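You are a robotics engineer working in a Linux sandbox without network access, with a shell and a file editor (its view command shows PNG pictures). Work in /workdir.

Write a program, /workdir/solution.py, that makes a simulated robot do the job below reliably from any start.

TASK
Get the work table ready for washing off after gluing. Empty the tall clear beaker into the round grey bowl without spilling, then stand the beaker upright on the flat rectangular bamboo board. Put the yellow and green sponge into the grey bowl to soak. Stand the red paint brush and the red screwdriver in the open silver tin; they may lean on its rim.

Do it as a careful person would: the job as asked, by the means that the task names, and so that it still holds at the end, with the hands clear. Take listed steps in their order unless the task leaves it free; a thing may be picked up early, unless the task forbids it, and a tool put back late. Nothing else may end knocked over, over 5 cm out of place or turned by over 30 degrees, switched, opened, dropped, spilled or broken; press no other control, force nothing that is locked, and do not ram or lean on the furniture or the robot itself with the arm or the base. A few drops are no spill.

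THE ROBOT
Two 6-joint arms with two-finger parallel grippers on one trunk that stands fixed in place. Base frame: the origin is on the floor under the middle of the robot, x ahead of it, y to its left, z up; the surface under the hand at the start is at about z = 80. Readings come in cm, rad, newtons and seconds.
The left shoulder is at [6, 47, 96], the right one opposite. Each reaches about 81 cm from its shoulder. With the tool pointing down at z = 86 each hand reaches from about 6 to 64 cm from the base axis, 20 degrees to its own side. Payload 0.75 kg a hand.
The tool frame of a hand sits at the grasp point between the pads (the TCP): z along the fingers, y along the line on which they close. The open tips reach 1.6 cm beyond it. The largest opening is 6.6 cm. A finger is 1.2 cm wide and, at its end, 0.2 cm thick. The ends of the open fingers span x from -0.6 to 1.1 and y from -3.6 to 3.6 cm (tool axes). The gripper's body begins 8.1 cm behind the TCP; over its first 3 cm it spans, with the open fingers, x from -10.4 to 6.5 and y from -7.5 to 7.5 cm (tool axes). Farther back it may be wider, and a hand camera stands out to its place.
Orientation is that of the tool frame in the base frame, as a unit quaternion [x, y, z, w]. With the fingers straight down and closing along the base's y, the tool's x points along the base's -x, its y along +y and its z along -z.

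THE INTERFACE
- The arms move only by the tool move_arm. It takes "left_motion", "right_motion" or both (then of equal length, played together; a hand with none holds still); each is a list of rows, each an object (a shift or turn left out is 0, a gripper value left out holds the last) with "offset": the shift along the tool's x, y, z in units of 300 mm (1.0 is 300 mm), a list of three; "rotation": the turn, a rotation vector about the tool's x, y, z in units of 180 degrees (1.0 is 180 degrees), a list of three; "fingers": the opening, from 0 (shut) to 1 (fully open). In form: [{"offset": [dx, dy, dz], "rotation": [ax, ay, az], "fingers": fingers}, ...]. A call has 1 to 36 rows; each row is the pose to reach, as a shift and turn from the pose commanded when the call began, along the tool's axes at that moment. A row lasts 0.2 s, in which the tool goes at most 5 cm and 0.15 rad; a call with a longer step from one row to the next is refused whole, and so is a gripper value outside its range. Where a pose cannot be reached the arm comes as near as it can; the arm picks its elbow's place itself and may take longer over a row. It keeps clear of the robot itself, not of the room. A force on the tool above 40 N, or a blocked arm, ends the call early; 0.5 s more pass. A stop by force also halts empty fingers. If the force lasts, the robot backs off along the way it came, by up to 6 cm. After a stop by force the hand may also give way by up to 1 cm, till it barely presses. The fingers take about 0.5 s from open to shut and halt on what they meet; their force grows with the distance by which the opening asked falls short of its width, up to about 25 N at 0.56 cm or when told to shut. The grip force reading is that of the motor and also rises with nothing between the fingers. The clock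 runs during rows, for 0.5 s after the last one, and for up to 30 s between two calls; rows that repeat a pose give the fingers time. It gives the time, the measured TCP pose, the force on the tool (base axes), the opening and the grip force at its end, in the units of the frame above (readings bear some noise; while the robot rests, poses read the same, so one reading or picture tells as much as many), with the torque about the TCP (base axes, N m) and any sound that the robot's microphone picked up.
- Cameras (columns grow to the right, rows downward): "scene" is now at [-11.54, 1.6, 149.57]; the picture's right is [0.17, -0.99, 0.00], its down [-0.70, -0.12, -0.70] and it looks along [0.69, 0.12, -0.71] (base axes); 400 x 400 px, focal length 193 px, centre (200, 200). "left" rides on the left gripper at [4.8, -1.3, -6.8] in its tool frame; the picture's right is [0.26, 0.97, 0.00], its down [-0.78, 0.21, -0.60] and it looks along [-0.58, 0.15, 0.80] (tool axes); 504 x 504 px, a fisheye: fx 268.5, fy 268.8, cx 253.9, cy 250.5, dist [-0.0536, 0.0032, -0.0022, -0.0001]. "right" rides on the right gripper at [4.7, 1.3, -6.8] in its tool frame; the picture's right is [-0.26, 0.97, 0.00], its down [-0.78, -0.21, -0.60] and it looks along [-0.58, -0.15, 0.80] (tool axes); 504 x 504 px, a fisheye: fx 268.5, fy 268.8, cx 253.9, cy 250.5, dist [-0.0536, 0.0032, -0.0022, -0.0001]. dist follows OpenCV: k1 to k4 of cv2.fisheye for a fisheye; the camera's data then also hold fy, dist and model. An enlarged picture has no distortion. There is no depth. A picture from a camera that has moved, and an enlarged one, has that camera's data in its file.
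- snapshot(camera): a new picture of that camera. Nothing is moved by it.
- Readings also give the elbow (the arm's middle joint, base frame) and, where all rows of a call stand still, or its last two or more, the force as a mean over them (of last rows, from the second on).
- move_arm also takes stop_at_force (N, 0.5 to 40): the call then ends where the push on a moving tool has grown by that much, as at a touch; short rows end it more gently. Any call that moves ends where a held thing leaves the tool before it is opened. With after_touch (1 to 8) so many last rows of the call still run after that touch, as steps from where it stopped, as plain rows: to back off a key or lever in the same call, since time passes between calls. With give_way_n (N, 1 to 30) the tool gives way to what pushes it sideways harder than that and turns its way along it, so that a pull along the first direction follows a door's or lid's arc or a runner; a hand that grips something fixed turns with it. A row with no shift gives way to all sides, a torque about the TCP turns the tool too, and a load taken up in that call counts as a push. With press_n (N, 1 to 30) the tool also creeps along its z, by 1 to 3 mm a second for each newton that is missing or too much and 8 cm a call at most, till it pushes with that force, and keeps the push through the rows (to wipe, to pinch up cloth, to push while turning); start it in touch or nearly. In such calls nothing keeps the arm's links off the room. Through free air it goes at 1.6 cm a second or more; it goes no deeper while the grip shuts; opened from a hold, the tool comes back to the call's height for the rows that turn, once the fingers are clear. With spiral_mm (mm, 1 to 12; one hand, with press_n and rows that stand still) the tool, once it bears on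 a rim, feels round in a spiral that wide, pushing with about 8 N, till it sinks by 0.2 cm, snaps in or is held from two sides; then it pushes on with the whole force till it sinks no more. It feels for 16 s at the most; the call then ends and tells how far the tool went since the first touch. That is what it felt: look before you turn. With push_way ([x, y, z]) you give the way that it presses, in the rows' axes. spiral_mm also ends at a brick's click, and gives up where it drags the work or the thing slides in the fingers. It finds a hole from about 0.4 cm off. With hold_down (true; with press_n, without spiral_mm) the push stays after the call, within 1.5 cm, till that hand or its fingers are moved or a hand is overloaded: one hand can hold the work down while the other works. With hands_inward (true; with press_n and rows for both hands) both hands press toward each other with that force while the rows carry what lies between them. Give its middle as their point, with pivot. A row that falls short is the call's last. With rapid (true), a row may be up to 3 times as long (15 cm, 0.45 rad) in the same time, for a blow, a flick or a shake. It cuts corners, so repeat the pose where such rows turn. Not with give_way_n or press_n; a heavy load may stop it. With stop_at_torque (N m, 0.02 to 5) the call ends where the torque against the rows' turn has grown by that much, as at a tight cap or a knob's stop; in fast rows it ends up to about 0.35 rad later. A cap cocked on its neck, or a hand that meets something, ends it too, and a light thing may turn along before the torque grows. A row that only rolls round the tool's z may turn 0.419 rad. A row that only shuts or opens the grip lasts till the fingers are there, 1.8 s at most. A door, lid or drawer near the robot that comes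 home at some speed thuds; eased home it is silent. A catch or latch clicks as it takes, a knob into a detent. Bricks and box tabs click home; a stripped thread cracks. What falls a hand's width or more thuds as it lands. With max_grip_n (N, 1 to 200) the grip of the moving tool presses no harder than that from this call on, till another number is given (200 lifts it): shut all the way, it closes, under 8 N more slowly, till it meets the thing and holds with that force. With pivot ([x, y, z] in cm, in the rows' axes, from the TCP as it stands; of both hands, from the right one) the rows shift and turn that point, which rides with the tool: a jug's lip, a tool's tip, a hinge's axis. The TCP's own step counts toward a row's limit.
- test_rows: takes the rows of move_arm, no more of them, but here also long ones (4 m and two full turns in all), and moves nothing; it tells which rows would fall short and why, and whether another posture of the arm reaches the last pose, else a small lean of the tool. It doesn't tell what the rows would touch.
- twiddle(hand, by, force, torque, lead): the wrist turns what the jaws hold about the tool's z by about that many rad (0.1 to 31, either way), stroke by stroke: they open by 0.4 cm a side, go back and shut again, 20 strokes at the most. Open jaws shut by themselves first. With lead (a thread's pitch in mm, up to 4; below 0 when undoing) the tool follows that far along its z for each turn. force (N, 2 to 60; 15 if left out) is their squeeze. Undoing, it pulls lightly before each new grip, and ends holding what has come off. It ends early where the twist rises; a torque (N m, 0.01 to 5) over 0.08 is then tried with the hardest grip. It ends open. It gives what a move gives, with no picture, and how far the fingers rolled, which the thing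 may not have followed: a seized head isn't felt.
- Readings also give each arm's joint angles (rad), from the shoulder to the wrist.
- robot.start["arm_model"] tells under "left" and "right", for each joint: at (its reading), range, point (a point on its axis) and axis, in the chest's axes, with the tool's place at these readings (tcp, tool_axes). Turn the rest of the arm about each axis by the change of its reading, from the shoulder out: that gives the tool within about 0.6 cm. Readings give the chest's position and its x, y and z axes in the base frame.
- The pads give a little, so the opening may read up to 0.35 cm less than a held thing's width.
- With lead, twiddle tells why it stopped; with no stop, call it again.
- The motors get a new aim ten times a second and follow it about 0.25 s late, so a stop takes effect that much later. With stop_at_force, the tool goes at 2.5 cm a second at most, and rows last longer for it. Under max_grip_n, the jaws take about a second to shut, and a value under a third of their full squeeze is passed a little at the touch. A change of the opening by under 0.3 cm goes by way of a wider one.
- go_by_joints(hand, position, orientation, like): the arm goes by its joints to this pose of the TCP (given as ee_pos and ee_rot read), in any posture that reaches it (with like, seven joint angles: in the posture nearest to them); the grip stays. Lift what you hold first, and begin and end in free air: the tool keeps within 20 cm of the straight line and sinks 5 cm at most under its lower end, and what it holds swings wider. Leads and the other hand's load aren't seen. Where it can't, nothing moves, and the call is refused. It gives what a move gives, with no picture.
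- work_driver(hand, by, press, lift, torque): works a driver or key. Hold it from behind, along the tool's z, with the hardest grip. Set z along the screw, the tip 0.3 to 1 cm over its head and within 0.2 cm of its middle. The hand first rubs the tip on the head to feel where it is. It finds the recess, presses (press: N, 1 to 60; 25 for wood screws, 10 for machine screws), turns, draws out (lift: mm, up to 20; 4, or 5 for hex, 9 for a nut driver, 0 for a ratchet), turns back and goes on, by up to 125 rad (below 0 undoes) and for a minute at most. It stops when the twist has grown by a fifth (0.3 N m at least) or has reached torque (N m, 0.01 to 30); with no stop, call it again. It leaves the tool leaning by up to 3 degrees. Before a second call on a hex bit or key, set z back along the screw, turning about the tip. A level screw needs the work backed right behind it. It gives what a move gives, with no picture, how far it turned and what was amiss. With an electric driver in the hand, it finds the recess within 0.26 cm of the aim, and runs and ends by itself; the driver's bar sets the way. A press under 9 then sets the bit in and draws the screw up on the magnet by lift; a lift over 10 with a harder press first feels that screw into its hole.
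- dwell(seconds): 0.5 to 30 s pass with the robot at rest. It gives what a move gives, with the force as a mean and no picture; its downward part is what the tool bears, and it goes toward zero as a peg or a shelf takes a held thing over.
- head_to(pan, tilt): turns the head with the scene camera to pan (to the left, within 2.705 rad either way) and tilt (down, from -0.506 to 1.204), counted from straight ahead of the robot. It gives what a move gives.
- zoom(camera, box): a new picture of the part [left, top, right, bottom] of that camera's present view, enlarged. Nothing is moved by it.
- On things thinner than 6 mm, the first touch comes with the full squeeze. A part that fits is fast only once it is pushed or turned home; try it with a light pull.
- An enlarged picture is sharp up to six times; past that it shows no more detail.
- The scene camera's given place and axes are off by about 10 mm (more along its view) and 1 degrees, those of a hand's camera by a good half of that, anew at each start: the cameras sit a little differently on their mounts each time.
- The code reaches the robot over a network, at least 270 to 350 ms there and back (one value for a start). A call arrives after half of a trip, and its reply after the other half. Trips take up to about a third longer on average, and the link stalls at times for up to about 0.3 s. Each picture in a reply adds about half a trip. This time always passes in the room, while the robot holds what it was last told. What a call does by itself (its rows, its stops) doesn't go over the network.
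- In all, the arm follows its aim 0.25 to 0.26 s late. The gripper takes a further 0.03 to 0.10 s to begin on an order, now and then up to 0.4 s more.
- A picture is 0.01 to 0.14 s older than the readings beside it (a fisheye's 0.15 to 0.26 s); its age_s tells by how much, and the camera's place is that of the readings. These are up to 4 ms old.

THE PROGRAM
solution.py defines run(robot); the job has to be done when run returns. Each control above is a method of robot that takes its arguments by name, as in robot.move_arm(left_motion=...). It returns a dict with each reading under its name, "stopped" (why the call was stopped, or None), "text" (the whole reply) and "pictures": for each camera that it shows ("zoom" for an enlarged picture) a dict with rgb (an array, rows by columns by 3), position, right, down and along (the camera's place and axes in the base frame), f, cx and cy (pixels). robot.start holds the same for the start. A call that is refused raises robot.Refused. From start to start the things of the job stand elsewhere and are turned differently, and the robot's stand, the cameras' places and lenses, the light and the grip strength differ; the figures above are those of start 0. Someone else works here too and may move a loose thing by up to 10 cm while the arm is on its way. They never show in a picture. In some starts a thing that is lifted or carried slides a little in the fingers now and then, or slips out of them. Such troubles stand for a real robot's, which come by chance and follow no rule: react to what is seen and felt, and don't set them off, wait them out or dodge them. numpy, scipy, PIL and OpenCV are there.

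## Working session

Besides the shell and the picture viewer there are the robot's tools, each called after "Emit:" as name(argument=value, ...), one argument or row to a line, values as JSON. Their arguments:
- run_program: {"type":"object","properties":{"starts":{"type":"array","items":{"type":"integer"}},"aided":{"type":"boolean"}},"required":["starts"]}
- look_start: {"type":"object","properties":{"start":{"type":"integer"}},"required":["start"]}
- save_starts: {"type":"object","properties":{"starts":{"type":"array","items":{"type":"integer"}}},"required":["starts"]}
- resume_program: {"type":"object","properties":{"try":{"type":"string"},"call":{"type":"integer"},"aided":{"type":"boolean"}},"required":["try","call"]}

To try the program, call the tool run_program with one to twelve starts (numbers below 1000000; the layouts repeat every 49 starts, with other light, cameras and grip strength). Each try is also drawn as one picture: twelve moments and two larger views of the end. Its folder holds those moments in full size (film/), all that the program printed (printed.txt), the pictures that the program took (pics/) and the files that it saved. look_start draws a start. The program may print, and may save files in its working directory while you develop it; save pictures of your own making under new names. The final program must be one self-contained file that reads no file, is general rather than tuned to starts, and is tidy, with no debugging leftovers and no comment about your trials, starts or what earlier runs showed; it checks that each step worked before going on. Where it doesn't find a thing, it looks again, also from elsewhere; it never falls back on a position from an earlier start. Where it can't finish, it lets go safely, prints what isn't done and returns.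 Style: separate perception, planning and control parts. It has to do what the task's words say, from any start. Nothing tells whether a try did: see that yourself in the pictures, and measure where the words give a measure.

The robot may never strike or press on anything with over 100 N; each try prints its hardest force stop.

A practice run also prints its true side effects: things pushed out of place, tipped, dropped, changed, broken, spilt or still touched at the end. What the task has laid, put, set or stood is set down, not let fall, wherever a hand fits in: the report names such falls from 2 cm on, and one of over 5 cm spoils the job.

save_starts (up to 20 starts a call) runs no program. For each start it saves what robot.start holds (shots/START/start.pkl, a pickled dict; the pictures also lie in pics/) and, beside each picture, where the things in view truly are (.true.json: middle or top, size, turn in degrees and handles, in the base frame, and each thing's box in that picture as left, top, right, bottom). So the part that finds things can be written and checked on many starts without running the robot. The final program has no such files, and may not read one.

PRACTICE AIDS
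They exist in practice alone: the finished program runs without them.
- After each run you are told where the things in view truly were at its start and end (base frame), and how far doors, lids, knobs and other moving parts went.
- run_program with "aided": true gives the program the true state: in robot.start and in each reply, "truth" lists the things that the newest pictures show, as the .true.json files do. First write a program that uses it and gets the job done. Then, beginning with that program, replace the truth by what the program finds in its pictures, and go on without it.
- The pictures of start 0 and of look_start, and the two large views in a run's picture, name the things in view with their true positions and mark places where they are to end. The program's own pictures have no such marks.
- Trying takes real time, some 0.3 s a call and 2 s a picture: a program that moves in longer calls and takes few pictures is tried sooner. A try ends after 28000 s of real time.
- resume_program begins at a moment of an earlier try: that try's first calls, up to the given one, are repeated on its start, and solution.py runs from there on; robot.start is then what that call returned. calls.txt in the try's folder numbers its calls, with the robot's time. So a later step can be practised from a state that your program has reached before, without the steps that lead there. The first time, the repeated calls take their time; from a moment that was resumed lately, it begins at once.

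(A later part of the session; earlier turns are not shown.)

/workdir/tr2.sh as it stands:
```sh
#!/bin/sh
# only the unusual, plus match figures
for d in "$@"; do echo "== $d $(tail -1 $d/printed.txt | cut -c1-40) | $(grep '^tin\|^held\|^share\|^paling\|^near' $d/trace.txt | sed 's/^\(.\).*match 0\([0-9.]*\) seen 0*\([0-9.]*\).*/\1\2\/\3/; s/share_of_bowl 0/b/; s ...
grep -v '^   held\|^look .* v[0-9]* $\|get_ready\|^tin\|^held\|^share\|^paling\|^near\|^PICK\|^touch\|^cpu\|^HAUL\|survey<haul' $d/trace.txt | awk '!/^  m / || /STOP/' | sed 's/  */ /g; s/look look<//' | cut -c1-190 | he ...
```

```bash
cd /workdir; ./tr2.sh runs/028_*
```

```text
== runs/028_start248 The job is done. | p.5 n.96/.70 b.25 h.74/.66 t.76/.55 h.92/.58 t.85/.36 t.75/.43 b.25 p.49  cpu 15
== runs/028_start249 The job is done. | p.5 n.98/.78 b.2 h.82/.86 t.83/.52 h.92/.58 t.84/.45 t.77/.39 b.18 p.5  cpu 25
weak tin v14 0.22 1.00
 m r 198.9 grip<pick_up<take [ 43.8 -15. 81.2] err [-0.65 0.45 0.37] F [-1. -1. 1.] w 2.07 20.4 sp 48.0 STOP stopped in row 1 (right hand): the force on the tool passed 
TROUBLE the right arm stopped in row 1 (right hand): the force on the tool passed its limit at 40 N (the readings are from after the stop); the commanded pose is now the measured one
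survey<recover v27 [('paint brush', [44.4, -9.6, 80.6], 74)]
== runs/028_start250 The job is done. | p.51 n.96/.82 n.97/.82 b.39 h.74/.79 t.86/.52 h.90/.63 t.81/.49 t.72/.45 b.38 p.5  cpu 15
== runs/028_start251 The job is done. | p.48 n.93/.74 b.24 h.77/.77 t.86/.53 h.80/.76 t.58/.57 t.69/.33 b.24 p.47  cpu 16
== runs/028_start252 The job is done. | p.5 n.96/.91 n.96/.91 b.24 h.75/.84 t.83/.52 h.84/.68 t.81/.44 t.80/.42 b.23 p.5  cpu 20
 m r 280.4 grip<pick_up<take [ 42.9 -25.3 81.1] err [-0.08 -0.28 0.45] F [-3. -2. -2.] w 3.26 0.1 sp 43.0 STOP stopped in row 1 (right hand): the force on the tool passed 
TROUBLE the right arm stopped in row 1 (right hand): the force on the tool passed its limit at 40 N (the readings are from after the stop); the commanded pose is now the measured one
survey<recover v39 [('screwdriver', [46.1, -29.5, 81.1], -48)]
== runs/028_start253 The job is done. | p.5 n.97/.78 b.25 h.78/.60 t.84/.56 h.82/.59 t.85/.44 t.78/.44 b.26 p.47  cpu 16
no hand calibration
weak paint brush v20 0.00 0.93
unmoved<pick_up v20 [('paint brush', [47.5, -12.3, 80.6], -117)]
== runs/028_start254 The job is done. | p.47 n.97/.74 n.97/.74 b.25 h.71/.90 t.85/.53 h.86/.64 t.78/.46 t.78/.47 b.24 p.48  cpu 20
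== runs/028_start255 The job is done. | p.48 n.96/1.00 n.97/1.00 b.33 h.75/.81 t.67/.50 h.80/.65 t.86/.37 t.61/.37 b.32 p.48  cpu 18
TROUBLE the paint brush is no longer between the fingers
survey<recover v23 [('paint brush', [35.9, -21.9, 80.6], -116)]
 m r 284.5 grip<pick_up<take [ 46.2 -21.4 81.2] err [-0.17 -0.09 0.35] F [-6. -4. -2.] w 2.11 26.7 sp 48.1 STOP stopped in row 1 (right hand): the force on the tool passed 
TROUBLE the right arm stopped in row 1 (right hand): the force on the tool passed its limit at 40 N (the readings are from after the stop); the commanded pose is now the measured one
survey<recover v41 [('screwdriver', [48.8, -25.8, 81.1], -59)]
== runs/028_start258 The job is done. | p.52 n.96/.64 n.97/.64 b.23 h.71/.66 t.81/.52 h.86/.62 t.74/.76 t.65/.46 b.23 p.53  cpu 21
== runs/028_start281 The job is done. | p.51 n.97/.85 n.97/.84 b.27 h.76/.65 t.77/.61 h.87/.68 t.84/.30 t.77/.40 b.28 p.49  cpu 16
```

```bash
cd /workdir && ls && wc -l src/* && cat build.sh && cat src/g_control.py
```

```text
__pycache__
build.sh
ctx.sh
dev
lay.py
lay2.py
mont.py
pics
runs
shots
solution.py
src
start0
tr.sh
tr2.sh
   74 src/a_geometry.py
  194 src/b_models.py
  162 src/c_camera.py
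  179 src/d_find.py
  107 src/e_scene.py
  141 src/e_z_eyes.py
  347 src/f_plan.py
  159 src/g_control.py
  350 src/h_job.py
 1713 total
#!/bin/sh
cd /workdir; cat src/*.py > solution.py; [ "$1" = final ] || cat dev/trace.py $1 >> solution.py; python3 -m py_compile solution.py && wc -l solution.py


# ======================================================================================
# Control
# ======================================================================================

BRISK, STEADY, SLOW, POURING = (2.6, 0.11), (1.5, 0.06), (0.6, 0.04), (0.5, 0.013)     # cm and rad a row


class Arm:
    """Drives one soft arm through postures, making up for its joints' friction and sag."""

    def __init__(self, robot, side):
        self.robot = robot
        self.side = side
        self.model = ArmModel(side)
        self.read(robot.start)
        self.aim = self.q                       # the posture that the arm is meant to have
        self.command = None                     # the pose that it was last told, if that is known
        self.way = np.zeros(6)                  # the direction in which each joint last turned
        self.load = None                        # what it holds, in the hand's frame
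        rest = np.array([24.0, 36.0 if side == "left" else -40.0, 114.0])
        self.rest = self.model.joints(rest, self.model.in_plane(rest))

    def read(self, reply):
        self.tcp = np.array(reply[f"{self.side}_ee_pos"], float)
        self.axes = Rotation.from_quat(reply[f"{self.side}_ee_rot"]).as_matrix()
        self.q = np.delete(np.array(reply[f"{self.side}_joint angles"], float), 2)
        self.width = reply[f"{self.side}_grip_width"]
        self.squeeze = reply[f"{self.side}_grasp_force"]

    @property
    def aimed(self):
        return self.model.pose(self.aim)

    @property
    def tips(self):
        return self.tcp + ArmModel.TIP * self.axes[:, 2]

    @property
    def held(self):
        return self.load.in_room(self.tcp, self.axes)

    @property
    def empty(self):
        return self.load is None or self.width < 0.3 * SHUT[self.load.name] or self.squeeze < 1.0

    @property
    def lag(self):
        """How far the hand is above where it is meant to be."""
        return self.tcp[2] - self.aimed[0][2]

    def jump(self, q):
        """Go to a posture through free air, or stay in it, in a way that makes the commanded pose known."""
        way = np.sign(q - self.q)
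        tcp, axes = self.model.pose(q + self.lead(q, way))
        reply = self.robot.go_by_joints(hand=self.side, position=tcp.tolist(), like=np.insert(q, 2, 0).tolist(),
                                        orientation=Rotation.from_matrix(axes).as_quat().tolist())
        self.read(reply)
        self.way, self.aim, self.command = way, q, (tcp, axes)
        if reply["stopped"]:
            self.aim, self.command = self.q, None
            raise Trouble(f"the {self.side} arm {reply['stopped']}")

    def lead(self, q, way):
        """How far each joint's command has to be ahead of its aim."""
        tcp, axes = self.model.pose(q)
        reach = np.linalg.norm((tcp - 12 * axes[:, 2] - self.model.shoulder)[:2])
        friction = np.array([4, 8 + 0.32 * reach, 11, 4, 5, 4]) / 1000
        sag = np.array([0, 0.78 * (reach - 14), 7, -3, 1, 0]) / 1000
        return friction * way - sag

    def play(self, postures, fingers=None, restarts=3, **options):
        """Send a row for each posture, and one more where the shoulder turns back."""
        if self.command is None:
            self.jump(self.q)
        states = [(self.aim, self.way)]
        for q in postures:
            aim, way = states[-1]
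            turned = np.clip(way + (q - aim) / 0.004, -1, 1)
            if abs(turned[1] - way[1]) > 0.8:
                states.append((aim, way + 0.65 * (turned - way)))
            states.append((q, turned))
        for first in range(1, len(states), 36):
            batch, (origin, frame) = states[first:first + 36], self.command
            commands = [self.model.pose(q + self.lead(q, way)) for q, way in batch]
            rows = [{"offset": (frame.T @ (tcp - origin) / 30).tolist(),
                     "rotation": (vector_of(frame.T @ axes) / np.pi).tolist(),
                     **({} if fingers is None else {"fingers": float(fingers)})} for tcp, axes in commands]
            reply = self.robot.move_arm(**{f"{self.side}_motion": rows}, **options)
            (self.aim, self.way), self.command = batch[-1], commands[-1]
            if not self.arrived(reply, restarts > 0):
                passed = np.argmin([np.abs(q - self.q).max() for q, _ in batch])
                rest = [q for q, _ in states[first + passed:]]
                self.play(stepped(self.model, self.q, rest[0], *SLOW) + rest[1:], fingers, restarts - 1, **options)
                return

    def arrived(self, reply, may_go_on):
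        """Whether a call ran through. False if it was stopped for a harmless reason; else raises Trouble."""
        self.read(reply)
        stop = reply["stopped"] or ("is out of reach" if "out of reach" in reply["text"] else "")
        if stop:
            self.aim, self.command = self.q, None
        if self.load is not None and self.empty:
            raise Trouble(f"the {self.load.name} is no longer between the fingers")
        friction = ("force" in stop and self.model.span(self.tcp, self.axes) > ArmModel.EASY - 1
                    and abs(reply[f"{self.side}_wrist_force"][2]) < 20)
        if stop and not (may_go_on and (friction or "left the tool" in stop)):
            raise Trouble(f"the {self.side} arm {stop}")
        astray = np.linalg.norm(self.tcp - self.aimed[0])
        if astray > 3:
            raise Trouble(f"the {self.side} hand is {astray:.1f} cm from where it was sent")
        return not stop

    def move(self, postures, pace, width=None):
        """Go through these postures; the fingers open to `width` on the way."""
        fine = np.array([self.aim] + [q for a, b in zip([self.aim, *postures], postures)
                                      for q in stepped(self.model, a, b, pace[0] / 4, pace[1] / 4)])
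        rows = np.linspace(0, len(fine) - 1, (len(fine) + 2) // 4 + 1)[1:].round().astype(int)
        self.play(list(fine[rows]), None if width is None else width / ArmModel.OPEN)

    def shift(self, offset, pace=SLOW, turn=(0, 0, 0)):
        """Move the fingertips in a line, but for drawing the hand in where a long rise would stretch the arm."""
        postures, span = [], self.model.span(*self.aimed) + (1.0 if offset[2] > 5 else 6.0)
        for share in np.linspace(0, 1, int(np.linalg.norm(offset) / 2 + np.linalg.norm(turn) / 0.06) + 2)[1:]:
            tcp, axes = self.model.shifted(*self.aimed, share * offset, share * np.array(turn))
            postures.append(self.model.joints(self.model.drawn_in(tcp, axes, span), axes))
            if postures[-1] is None:
                raise Trouble(f"the {self.side} arm is at the end of its travel")
        self.move(postures, pace)

    def touch_down(self, depth):
        """Sink in short steps, by `depth` at most, till the hand stops following. Tells whether it did."""
        usual = min(self.lag, 0.5)
        for _ in range(int(round(depth / 0.3))):
            self.shift(-0.3 * UP, (0.15, 0.04))
            if self.lag > usual + 0.33:
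                return True
            usual = min(usual + 0.03, self.lag)
        return False

    def grip(self, load):
        """Shut the fingers on a thing: hard, or on the sponge just enough to dent it."""
        width, force = (1.5, 6) if load.name == SPONGE else (0.0, 200)
        self.play([self.aim] * 5, width / ArmModel.OPEN, max_grip_n=force)
        for _ in range(5):
            before = self.width
            self.play([self.aim] * 2)
            if self.width > before - 0.3:
                break
        self.load = load
        if self.empty:
            raise Trouble(f"the fingers shut without the {load.name} between them")

    def open(self, width):
        """Let go, easing the fingers apart."""
        self.load = None
        self.play([self.aim] * 2, min(self.width + 0.8, width) / ArmModel.OPEN)
        self.play([self.aim] * 3, width / ArmModel.OPEN, max_grip_n=200)
```

```bash
cd /workdir && cat src/h_job.py
```

```text
# ======================================================================================
# The job
# ======================================================================================

class Job:
    TRIES = 5

    def __init__(self, robot):
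        self.robot = robot
        self.arms = {side: Arm(robot, side) for side in ("left", "right")}
        self.eyes = Eyes(robot, list(self.arms.values()))
        self.scene = Scene()
        self.planner = Planner(self.scene, [arm.model for arm in self.arms.values()])
        self.watcher = None                     # the free arm, while its camera is aimed at the tin
        self.poured = False

    # ---- looking ----

    def look(self, points):
        """Look at these places and bring the scene up to date. Gives the views and what has moved."""
        views = self.eyes.head_views(points)
        return views, self.scene.update(views, [arm.held for arm in self.arms.values() if arm.load])

    def survey(self):
        self.scene.map_table(self.look(Eyes.TILES)[0])

    def need(self, *names):
        """See to it that these things are found, looking again with the arms aside and the head turned."""
        for head in (None, None, (0.12, 0.95), (-0.12, 0.95), (0.0, 1.0)):
            if all(name in self.scene.things for name in names):
                return
            for arm in self.arms.values():
                self.step_aside(arm)
            if head:
                self.eyes.turn_head(*head)
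            self.survey()
        missing = [name for name in names if name not in self.scene.things]
        if missing:
            raise Trouble("not found: the " + " and the ".join(missing))

    def unmoved(self, name):
        """Whether this thing and its neighbours are still where the plan takes them to be."""
        return not self.look([self.scene.things[name].middle])[1]

    def stayed(self, thing):
        """Whether a thing at the hand is still in its place, but for a nudge."""
        self.look([thing.middle])
        return thing.name in self.scene.things and self.scene.things[thing.name].apart_from(thing) < 2.5

    def tin_views(self, name, height):
        """Views of a tool at the tin, from the head and from the watching hand."""
        tin = self.scene.things[TIN]
        views = self.eyes.head_views([tin.middle + height * UP], 0.18)
        if self.watcher:
            views += self.eyes.side_views(self.watcher, tin.middle + 8 * UP, tin)
        for view in views:
            view.leave_out([tool for tool in self.scene.contents(TIN) if tool.name != name], wall_of=tin)
        return views

    def in_place(self, name):
        """Whether a new picture shows a thing in or on its holder."""
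        self.need(HOLDER[name])
        views, _ = self.look([self.scene.things[HOLDER[name]].middle])
        holder = self.scene.things.get(HOLDER[name])
        if holder is None:
            return False
        if name == BEAKER:
            return paling_by(views[0], self.scene.things[BEAKER], holder) > 0.12
        if name == SPONGE:
            return share_of_bowl(views[0], holder) > 0.12
        views[0].leave_out(self.scene.contents(TIN))
        tin = views[0].refine(holder, 3)
        if tin.seen > 0.5 and tin.thing.apart_from(holder) < 2:
            self.scene.things[TIN] = tin.thing
        seen = sight_in_tin(self.tin_views(name, 6), name, self.scene.things[TIN])
        self.scene.things[name] = seen.thing
        return seen.match > 0.45 and seen.seen > 0.15

    def confirm(self, name):
        """Check that a thing is where it was put, with the arms aside if it is not seen at once."""
        if self.in_place(name):
            return
        for arm in sorted(self.arms.values(), key=lambda arm: arm is self.watcher):
            self.step_aside(arm)
            if self.in_place(name):
                return
        self.scene.stowed.remove(name)
        del self.scene.things[name]
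        raise Trouble(f"the {name} is not seen at the {HOLDER[name]}")

    # ---- moving ----

    def other(self, arm):
        return self.arms["right" if arm.side == "left" else "left"]

    def travel(self, arm, q, width=None):
        way = self.planner.route(arm.model, arm.aim, q, width or arm.width, arm.load)
        if arm is self.watcher:
            self.watcher = None
        arm.move(way, STEADY if arm.load else BRISK, width)

    def step_aside(self, arm):
        """Take an arm out of the view of the table; a load keeps its slant."""
        if arm.load is None:
            goal = arm.rest
        else:
            tcp, axes = arm.model.pose(np.append(arm.rest[0], arm.aim[1:]))
            goal = arm.model.joints(arm.model.pose(arm.rest)[0] + at_height(ArmModel.HAND * axes[:, 2], 0), axes)
        if goal is not None and np.abs(goal - arm.aim).max() > 0.01:
            self.travel(arm, goal, None if arm.load else ArmModel.OPEN)

    def bring(self, arm, use, target):
        """Carry the load to the first posture of its plan, following the target if that is moved."""
        for _ in range(self.TRIES):
            self.need(target)
            plan = use(arm.model, arm.load)
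            if plan is None:
                raise Trouble(f"the {target} can't be reached with the {arm.load.name} as it is held")
            self.travel(arm, plan.postures[0])
            if self.unmoved(target):
                return plan
        raise Trouble(f"the {target} keeps moving")

    def take(self, name, use):
        """Get a thing into a hand in a way that suits `use`, bringing it elsewhere first if need be."""
        for _ in range(2 * self.TRIES):
            for arm in self.arms.values():
                if arm.load and use(arm.model, arm.load):
                    return arm
                if arm.load:
                    self.lay_down(arm, self.planner.onto_table(arm.model, arm.load, use))
            self.need(name, HOLDER[name], *[BOWL] * (not self.poured))
            plan = self.planner.fetch(self.scene.things[name], use)
            if plan is None:
                raise Trouble(f"there is no free grip on the {name}")
            (self.haul if plan.hauls else self.pick_up)(self.scene.things[name], plan)
        raise Trouble(f"the {name} keeps moving")

    def haul(self, thing, plan):
        """Slide a thing nearer under the fingertips, and see where it has got to."""
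        arm = self.arms[plan.arm.side]
        self.step_aside(self.other(arm))
        self.travel(arm, plan.postures[0], plan.width)
        if self.unmoved(thing.name):
            arm.move(plan.postures[1:], SLOW)
            arm.shift(9 * UP, STEADY)
            self.step_aside(arm)
            del self.scene.things[thing.name]
            self.survey()

    def pick_up(self, thing, plan):
        """Grip and lift a thing, unless something is seen to have moved on the way to it."""
        arm, name = self.arms[plan.arm.side], thing.name
        self.step_aside(self.other(arm))
        high = plan.above(HOVER[name])
        self.travel(arm, high[0], plan.width)
        if not self.unmoved(name):
            return
        if name == SPONGE:
            self.eyes.hand_view(arm)
        arm.move(high[1:], STEADY)
        there = self.unmoved(name) and (name != SPONGE or self.straddle(arm, thing, plan))
        thin = name in (BRUSH, DRIVER)
        if there:
            arm.shift((plan.goal[0][2] + 1.2 * thin - arm.aimed[0][2]) * UP)
        if not there or not (name == SPONGE or self.stayed(thing)):
            arm.shift((plan.goal[0][2] + HOVER[name] - arm.aimed[0][2]) * UP)
            arm.move(high[::-1], STEADY)
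            return
        if thin:
            arm.touch_down(2.4)
        arm.grip(plan.load)
        self.scene.things.pop(name, None)
        arm.shift(HOVER[name] * UP)
        arm.move(high[-2::-1], STEADY)

    def straddle(self, arm, thing, plan):
        """Get the fingertips past the edges of a thing that only just fits between them, if it is there.

        The hand comes down canted and to one side, and the lower finger nudges the thing on while the other sinks.
        """
        across = unit(np.cross(UP, plan.cant))
        along = np.cross(UP, across)
        planned = (thing.middle - plan.goal[0] - ArmModel.TIP * plan.goal[1][:, 2]) @ along
        arm.shift(NUDGE[0] * across, turn=plan.cant)
        for _ in range(3):
            view = self.eyes.hand_view(arm)
            if view is None:
                break
            seen = sight_near(view, view.refine(thing, 2).thing, [0.8, 0.8, 0.4], np.array([3, 3, 5]) * DEG)
            way = seen.thing.place(thing.axes.T @ UP * (thing.top - thing.middle[2])) - arm.tips
            aside, ahead = way @ across + NUDGE[0], way @ along - planned
            askew = wrap(seen.thing.yaw + np.pi / 2 - bearing(arm.axes[:, 1]), np.pi)
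            if seen.match < 0.35 or abs(aside) > 2 or abs(ahead) > 3 or abs(askew) > 20 * DEG:
                return False
            if abs(aside) < 0.25 and abs(ahead) < 0.8 and abs(askew) < 4 * DEG:
                break
            arm.shift(0.8 * (aside * across + ahead * along) - 0.05 * UP, turn=askew * UP)
        arm.shift((thing.top + 0.2 + 0.6 * abs(arm.axes[2, 0]) - arm.tips[2]) * UP)
        arm.shift((NUDGE[1] - NUDGE[0]) * across - 0.1 * UP, (0.25, 0.04))
        arm.shift((NUDGE[2] - NUDGE[1]) * across - 1.0 * UP, (0.25, 0.04), -plan.cant)
        return True

    def let_go(self, arm, plan, press, holder=None):
        """Lower the load by its plan till it rests (`press` cm beyond at most) and open."""
        standing = arm.load.in_room(*plan.goal).axes[2, 0] < -0.7
        nose = [arm.load.half[0] * standing, 0, 0]
        for q in [*plan.postures[1:-2:1 if standing else 2], plan.postures[-2]][0 if standing else 1:]:
            tcp, axes = arm.model.pose(q)
            drift = at_height(arm.load.in_room(tcp, axes).place(nose) - arm.held.place(nose), 0)
            arm.shift(drift * (np.linalg.norm(drift) > 0.2) + (tcp[2] - arm.aimed[0][2]) * UP)
            if arm.lag > 0.9:
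                break
        short = arm.tcp[2] - plan.goal[0][2]
        blocked = short > (4.5 if arm.load.name == BEAKER else 3.0)
        if blocked or (holder and not self.stayed(holder)):
            arm.move(plan.above(min(short + 0.5, 10))[::-1], SLOW)
            raise Trouble(f"the {arm.load.name} met something" if blocked else f"the {holder.name} was moved")
        arm.touch_down(short + press)
        if holder:
            self.scene.stow(arm.held)
        arm.open(plan.width)

    def lay_down(self, arm, plan):
        if plan is None:
            raise Trouble(f"there is no free place to lay the {arm.load.name} down")
        self.travel(arm, plan.postures[0])
        self.let_go(arm, plan, 1.2)
        arm.move(plan.postures[-2::-1], STEADY)
        self.step_aside(arm)
        self.survey()

    # ---- the steps ----

    def get_ready(self):
        for arm in self.arms.values():
            arm.jump(arm.rest)
        self.eyes.turn_head(0.0, 1.0)
        self.survey()

    def empty_beaker(self):
        arm = self.take(BEAKER, self.planner.pour_and_stand)
        plan = self.bring(arm, self.planner.pour, BOWL)
        arm.move(plan.postures[1:3], SLOW)
        if not self.unmoved(BOWL):
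            arm.move(plan.postures[1::-1], SLOW)
            raise Trouble("the bowl was moved")
        arm.move(plan.postures[3:], POURING)
        arm.play([arm.aim] * 10)
        upended = arm.held.axes[2, 2] < -0.2
        arm.move(plan.postures[-2::-1], (1.0, 0.05))
        if not upended:
            raise Trouble("the beaker was not tipped far enough to run empty")
        self.poured = True

    def stand_beaker(self, name):
        arm = self.take(name, self.planner.onto_board)
        plan = self.bring(arm, self.planner.onto_board, BOARD)
        self.let_go(arm, plan, 1.2, self.scene.things[BOARD])
        arm.move(plan.postures[-2::-1], (1.0, 0.05))

    def soak_sponge(self, name):
        arm = self.take(name, self.planner.into_bowl)
        plan = self.bring(arm, self.planner.into_bowl, BOWL)
        self.let_go(arm, plan, 0.0, self.scene.things[BOWL])
        arm.move(plan.postures[-2::-1], STEADY)

    def stand_tool(self, name):
        arm = self.take(name, self.planner.into_tin)
        free = self.other(arm)
        self.bring(arm, self.planner.into_tin, TIN)
        post = self.planner.lookout(free.model, self.scene.things[TIN].middle + 8 * UP, bearing(arm.axes[:, 2]))
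        if post:
            self.travel(free, post.postures[0], ArmModel.OPEN)
            self.watcher = free
        seen = sight_held(self.tin_views(name, 12), arm.load, arm.tcp, arm.axes)
        if seen.match > 0.5 and seen.seen > 0.3:
            arm.load = seen.thing.in_hand(arm.tcp, arm.axes)
        plan = self.bring(arm, self.planner.into_tin, TIN)
        self.let_go(arm, plan, 0.3, self.scene.things[TIN])
        arm.shift(-5 * unit(arm.axes[:, 2] - 0.3 * UP))
        arm.shift(10 * UP, STEADY)

    def put_away(self, name, handle):
        if name not in self.scene.stowed:
            handle(name)
        self.confirm(name)

    def look_over(self):
        for arm in self.arms.values():
            if arm is not self.watcher:
                self.step_aside(arm)
        for name in (BRUSH, SPONGE, BEAKER):
            if name not in self.scene.stowed:
                raise Trouble(f"the {name} has not stayed at the {HOLDER[name]}")
            self.confirm(name)

    # ---- when a step fails ----

    def recover(self):
        """Get the hands up and free, and find out anew what lies where."""
        readings = self.robot.dwell(seconds=0.5)
        for arm in self.arms.values():
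            arm.read(readings)
            if arm.empty and np.abs(arm.aim - arm.rest).max() > 0.01:
                if arm.load and self.scene.over_holder(arm.held) and self.poured:
                    self.scene.stow(arm.held)
                arm.open(GAPE[arm.load.name] if arm.load else min(arm.width + 2 * (arm.squeeze > 1), ArmModel.OPEN))
                arm.shift(np.clip(TABLE + 20 - arm.tcp[2], 0, 11) * UP, STEADY)
                self.step_aside(arm)
        if self.eyes.fix is not None:
            self.survey()

    def attempt(self, action):
        try:
            action()
            return True
        except (Trouble, self.robot.Refused) as trouble:
            print(f"Trouble: {trouble}.")
            return False

    def clear_hand(self, arm):
        if arm.load:
            self.lay_down(arm, self.planner.onto_table(arm.model, arm.load))
        self.step_aside(arm)

    def run(self):
        steps = [("look over the table", self.get_ready),
                 ("empty the beaker into the bowl", self.empty_beaker),
                 ("stand the beaker on the board", lambda: self.put_away(BEAKER, self.stand_beaker)),
                 ("put the sponge into the bowl", lambda: self.put_away(SPONGE, self.soak_sponge)),
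                 ("stand the paint brush in the tin", lambda: self.put_away(BRUSH, self.stand_tool)),
                 ("stand the screwdriver in the tin", lambda: self.put_away(DRIVER, self.stand_tool)),
                 ("see that everything has stayed in place", self.look_over)]
        tries = 0
        while steps and tries < self.TRIES:
            if self.attempt(steps[0][1]):
                steps, tries = steps[1:], 0
            else:
                tries += 1
                self.attempt(self.recover)
        for arm in self.arms.values():
            self.attempt(lambda: self.clear_hand(arm))
        print("Not done: " + "; ".join(title for title, _ in steps) + "." if steps else "The job is done.")


def run(robot):
    Job(robot).run()
```

```bash
cd /workdir && cat ctx.sh tr2.sh; cat dev/trace.py; ls runs | tail -12; W=220 ./ctx.sh 028_start249 'force' 14 6 1
```

```text
#!/bin/sh
# ctx.sh run pattern before after [max]
grep -m${5:-99} -B$3 -A$4 "$2" runs/$1/trace.txt | sed 's/  */ /g; s/; the commanded pose is now the measured one//g; s/, None//g; s/move<//; s/\[ /[/g; s/ \]/]/g; s/ q \[[^]]*\]//; s/(the readings are from after the stop)//g' | cut -c1-${W:-190}
#!/bin/sh
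# only the unusual, plus match figures
for d in "$@"; do echo "== $d $(tail -1 $d/printed.txt | cut -c1-40) | $(grep '^tin\|^held\|^share\|^paling\|^near' $d/trace.txt | sed 's/^\(.\).*match 0\([0-9.]*\) seen 0*\([0-9.]*\).*/\1\2\/\3/; s/share_of_bowl 0/b/; s/paling_by 0/p/' | tr '\n' ' ') $(tail -1 $d/trace.txt | cut -c1-9)"
grep -v '^   held\|^look .* v[0-9]* $\|get_ready\|^tin\|^held\|^share\|^paling\|^near\|^PICK\|^touch\|^cpu\|^HAUL\|survey<haul' $d/trace.txt | awk '!/^  m / || /STOP/' | sed 's/  */ /g; s/look look<//' | cut -c1-190 | head -12; done


# ---------------- development trace (not part of the final program) ----------------
import sys as _sys, time as _time
np.set_printoptions(precision=2, suppress=True, linewidth=200)
_L = open("trace.txt", "w")
def _say(*a): print(*a, file=_L, flush=True)
_N = [0]; _T = {}; _W = [None]
_TN={BEAKER:'tall plastic beaker',BOWL:'grey water bowl',BOARD:'bamboo panel',SPONGE:'sponge',BRUSH:'paint brush',TIN:'brush tin',DRIVER:'red screwdriver'}
def _true(n):
    t=_T.get(_TN[n]); return t and (t['centre'],t.get('yaw'),t.get('tilt'),t.get('foot_top_z'))
def _tiperr(th):
    t=_T.get(_TN[th.name])
    if not t or th.name not in (BRUSH, DRIVER): return ''
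    d=rot_z(t['yaw']*DEG)@rot_y(min(t['tilt'],180-t['tilt'])*DEG)[:,0]
    return 'err mid %s tip %s'%((th.middle-t['centre']).round(1),(th.place([th.half[0],0,0])-t['centre']-d*th.half[0]).round(1))
def _draw(view, things, tag):
    im = view.camera.rgb[..., ::-1].copy(); im[..., 0][view.unblocked == 0] |= 64
    for t in things:
        for c, p in t.model.parts:
            cv2.polylines(im, [cv2.convexHull(np.round(np.clip(view.camera.project(t.place(p)), -4000, 4000) * 16).astype(np.int32))], True, (255, 255, 0), 1, cv2.LINE_AA, 4)
    _N[0] += 1; cv2.imwrite("v%02d_%s.jpg" % (_N[0], tag), im); return "v%02d" % _N[0]
def _wrap(owner, name, after, before=None):
    get = owner.get if isinstance(owner, dict) else lambda n: getattr(owner, n)
    old = get(name)
    def new(*a, **k):
        if before: before(*a, **k)
        r = old(*a, **k)
        if after: after(r, *a, **k)
        return r
    owner.__setitem__(name, new) if isinstance(owner, dict) else setattr(owner, name, new)
def _stack():
    f, out = _sys._getframe(2), []
    while f and f.f_code.co_name != "attempt":
        if f.f_code.co_name not in ("new", "play", "<lambda>", "check"): out.append(f.f_code.co_name)
        f = f.f_back
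    return "<".join(out[:3])
def _chk(s, r, *a):
    s.read(r); p, R = s.aimed
    _T.update({t['name']: t for t in r.get('truth') or []})
    extra = [l for l in r['text'].split('\n') if not l.startswith(('left_', 'right_', 'chest', 'head', 'clock', 'left joints', 'right joints'))]
    _say("  m", s.side[0], r['clock'], _stack(), p.round(1), 'err', (s.tcp - p).round(2), 'F', np.round(r[s.side + '_wrist_force']), 'w', s.width, r[s.side + '_grasp_force'], 'sp %.1f' % s.model.span(s.tcp, s.axes), 'STOP ' + r['stopped'][:60] if r['stopped'] else '', [e for e in extra if not e.startswith('stop')] or '', _W[0] and _true(_W[0]) or '')
_wrap(Arm, "arrived", None, _chk)
def _upd(r, s, views, held=()):
    _say("look", _stack(), [_draw(v, list(s.things.values()) + list(held), "look") for v in views][0], [(n, s.things[n].middle.round(1).tolist(), round(s.things[n].yaw / DEG)) if n in s.things else (n, None) for n in r] or '')
    for t in held: _T and _say("   held", t.name, t.middle, _true(t.name))
_wrap(Scene, "update", _upd)
def _sight(tag):
    def f(r, view, *a): _say(tag, [_draw(v, [r.thing], tag) for v in (view if isinstance(view, list) else [view])], r.thing.name, 'match %.2f seen %.2f' % (r.match, r.seen), r.thing.middle.round(1), 'tilt %.0f' % (np.arccos(r.thing.axes[2, 2] if tag == 'near' else -r.thing.axes[2, 0]) / DEG), ('tip shift', r.thing.place([7,0,0]) - a[0].in_room(*a[1:]).place([7,0,0])) if tag == 'held' else '', _tiperr(r.thing))
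    return f
for _n, _t in (("sight_near", "near"), ("sight_held", "held"), ("sight_in_tin", "tin")): _wrap(globals(), _n, _sight(_t))
for _n in ("share_of_bowl", "paling_by"): _wrap(globals(), _n, lambda r, *a, n=_n: _say(n, round(float(r), 2)))
_wrap(globals(), "calibrate_head", lambda r, *a: np.save("fix.npy", r))
_wrap(globals(), "calibrate_hand", lambda r, *a: r is None and _say("no hand calibration"))
_wrap(Arm, "touch_down", lambda r, s, d: _say("touch", r, s.tcp[2], s.load and round(s.held.skin()[:, 2].min(), 2)))
_wrap(Job, "pick_up", None, lambda s, t, p: _W.__setitem__(0, t.name) or _say("PICK", t.name, p.arm.side, 'cost %.1f' % p.cost, 'lean', (np.arcsin(p.arm.pose(p.postures[-1])[1][2, :2]) / DEG).round()))
_wrap(Trouble, "__init__", lambda r, s, m: _say("TROUBLE", m))
class _Spy:
    def __init__(s, r): s._r = r
    def __getattr__(s, n):
        v = getattr(s._r, n)
        if n not in ("zoom", "snapshot"): return v
        def call(**k):
            r = v(**k); _T.update({t['name']: t for t in r.get('truth') or []}); return r
        return call
_run = run
def run(robot):
    import resource; resource.setrlimit(resource.RLIMIT_CPU, (400, 400))
    _run(_Spy(robot)); _say("cpu", round(_time.process_time()))
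_wrap(Job, "haul", None, lambda s, t, p: _W.__setitem__(0, t.name) or _say("HAUL", p.arm.side, 'cost %.1f' % p.cost, t.middle, p.goal[0] - p.arm.pose(p.postures[-2])[0]))
_f = Scene.follow
def _follow(old, views):
    t = max((v.compare(old) for v in views), key=lambda s: s.seen)
    if t.seen > 0.45 and t.match < old.model.least_match - 0.08: _say("weak", old.name, "v%02d" % (_N[0] + 1), "%.2f %.2f" % (t.match, t.seen))
    return _f(old, views)
Scene.follow = staticmethod(_follow)
026_start242
027_start46
028_start248
028_start249
028_start250
028_start251
028_start252
028_start253
028_start254
028_start255
028_start258
028_start281
 m l 179.1 travel<step_aside [24. 36. 114.] err [-0.08 -0.07 -0.09] F [10. -6. 7.] w 6.6 0.1 sp 43.4 
 m r 184.4 travel<pick_up [43.8 -15. 92.8] err [0.04 0.29 0.13] F [-15. -13. -2.] w 4.4 0.0 sp 50.9 
look look<unmoved<pick_up v24 
 m r 187.3 pick_up<take [43.8 -15. 85.3] err [-0.24 0.24 -0.08] F [3. 4. 6.] w 4.4 0.1 sp 48.8 
look look<unmoved<pick_up v25 
 m r 189.6 shift<pick_up [43.8 -15. 83.] err [-0.27 0.16 -0.01] F [4. 4. 5.] w 4.4 0.0 sp 48.2 
look look<stayed<pick_up v26 
 m r 191.6 shift<touch_down [43.8 -15. 82.7] err [-0.28 0.15 -0.08] F [2. 2. 6.] w 4.4 0.1 sp 48.3 
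 m r 192.8 shift<touch_down [43.8 -15. 82.4] err [-0.29 0.15 -0.05] F [3. 2. 5.] w 4.4 0.1 sp 48.2 
 m r 194.0 shift<touch_down [43.8 -15. 82.1] err [-0.26 0.18 -0.07] F [4. 3. 6.] w 4.4 0.1 sp 48.2 
 m r 195.2 shift<touch_down [43.8 -15. 81.8] err [-0.25 0.18 -0.12] F [4. 3. 6.] w 4.4 0.0 sp 48.1 
 m r 196.5 shift<touch_down [43.8 -15. 81.5] err [-0.22 0.16 0.11] F [5. 3. 11.] w 4.42 0.4 sp 48.1 
 m r 197.7 shift<touch_down [43.8 -15. 81.2] err [-0.2 0.16 0.4] F [4. 2. 15.] w 4.47 1.7 sp 48.1 
touch True 81.55 None
 m r 198.9 grip<pick_up<take [43.8 -15. 81.2] err [-0.65 0.45 0.37] F [-1. -1. 1.] w 2.07 20.4 sp 48.0 STOP stopped in row 1 (right hand): the force on the tool passed 
TROUBLE the right arm stopped in row 1 (right hand): the force on the tool passed its limit at 40 N 
 m r 202.5 open<recover [43.2 -14.6 81.5] err [0. 0.01 0.08] F [-6. -4. -1.] w 2.35 0.1 sp 48.0 
 m r 203.9 open<recover [43.2 -14.6 81.5] err [0.02 0.05 0.12] F [-7. -4. -2.] w 2.35 0.0 sp 48.0 
 m r 206.5 shift<recover [43.2 -14.6 92.5] err [-0.03 0.05 0.4] F [-3. -2. -9.] w 2.35 0.0 sp 50.4 
 m r 211.6 travel<step_aside [24. -40. 114.] err [0. -0.02 0.03] F [8. 5. 9.] w 6.6 0.1 sp 42.6 
look look<survey<recover v27 [('paint brush', [44.4, -9.6, 80.6], 74)]
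```

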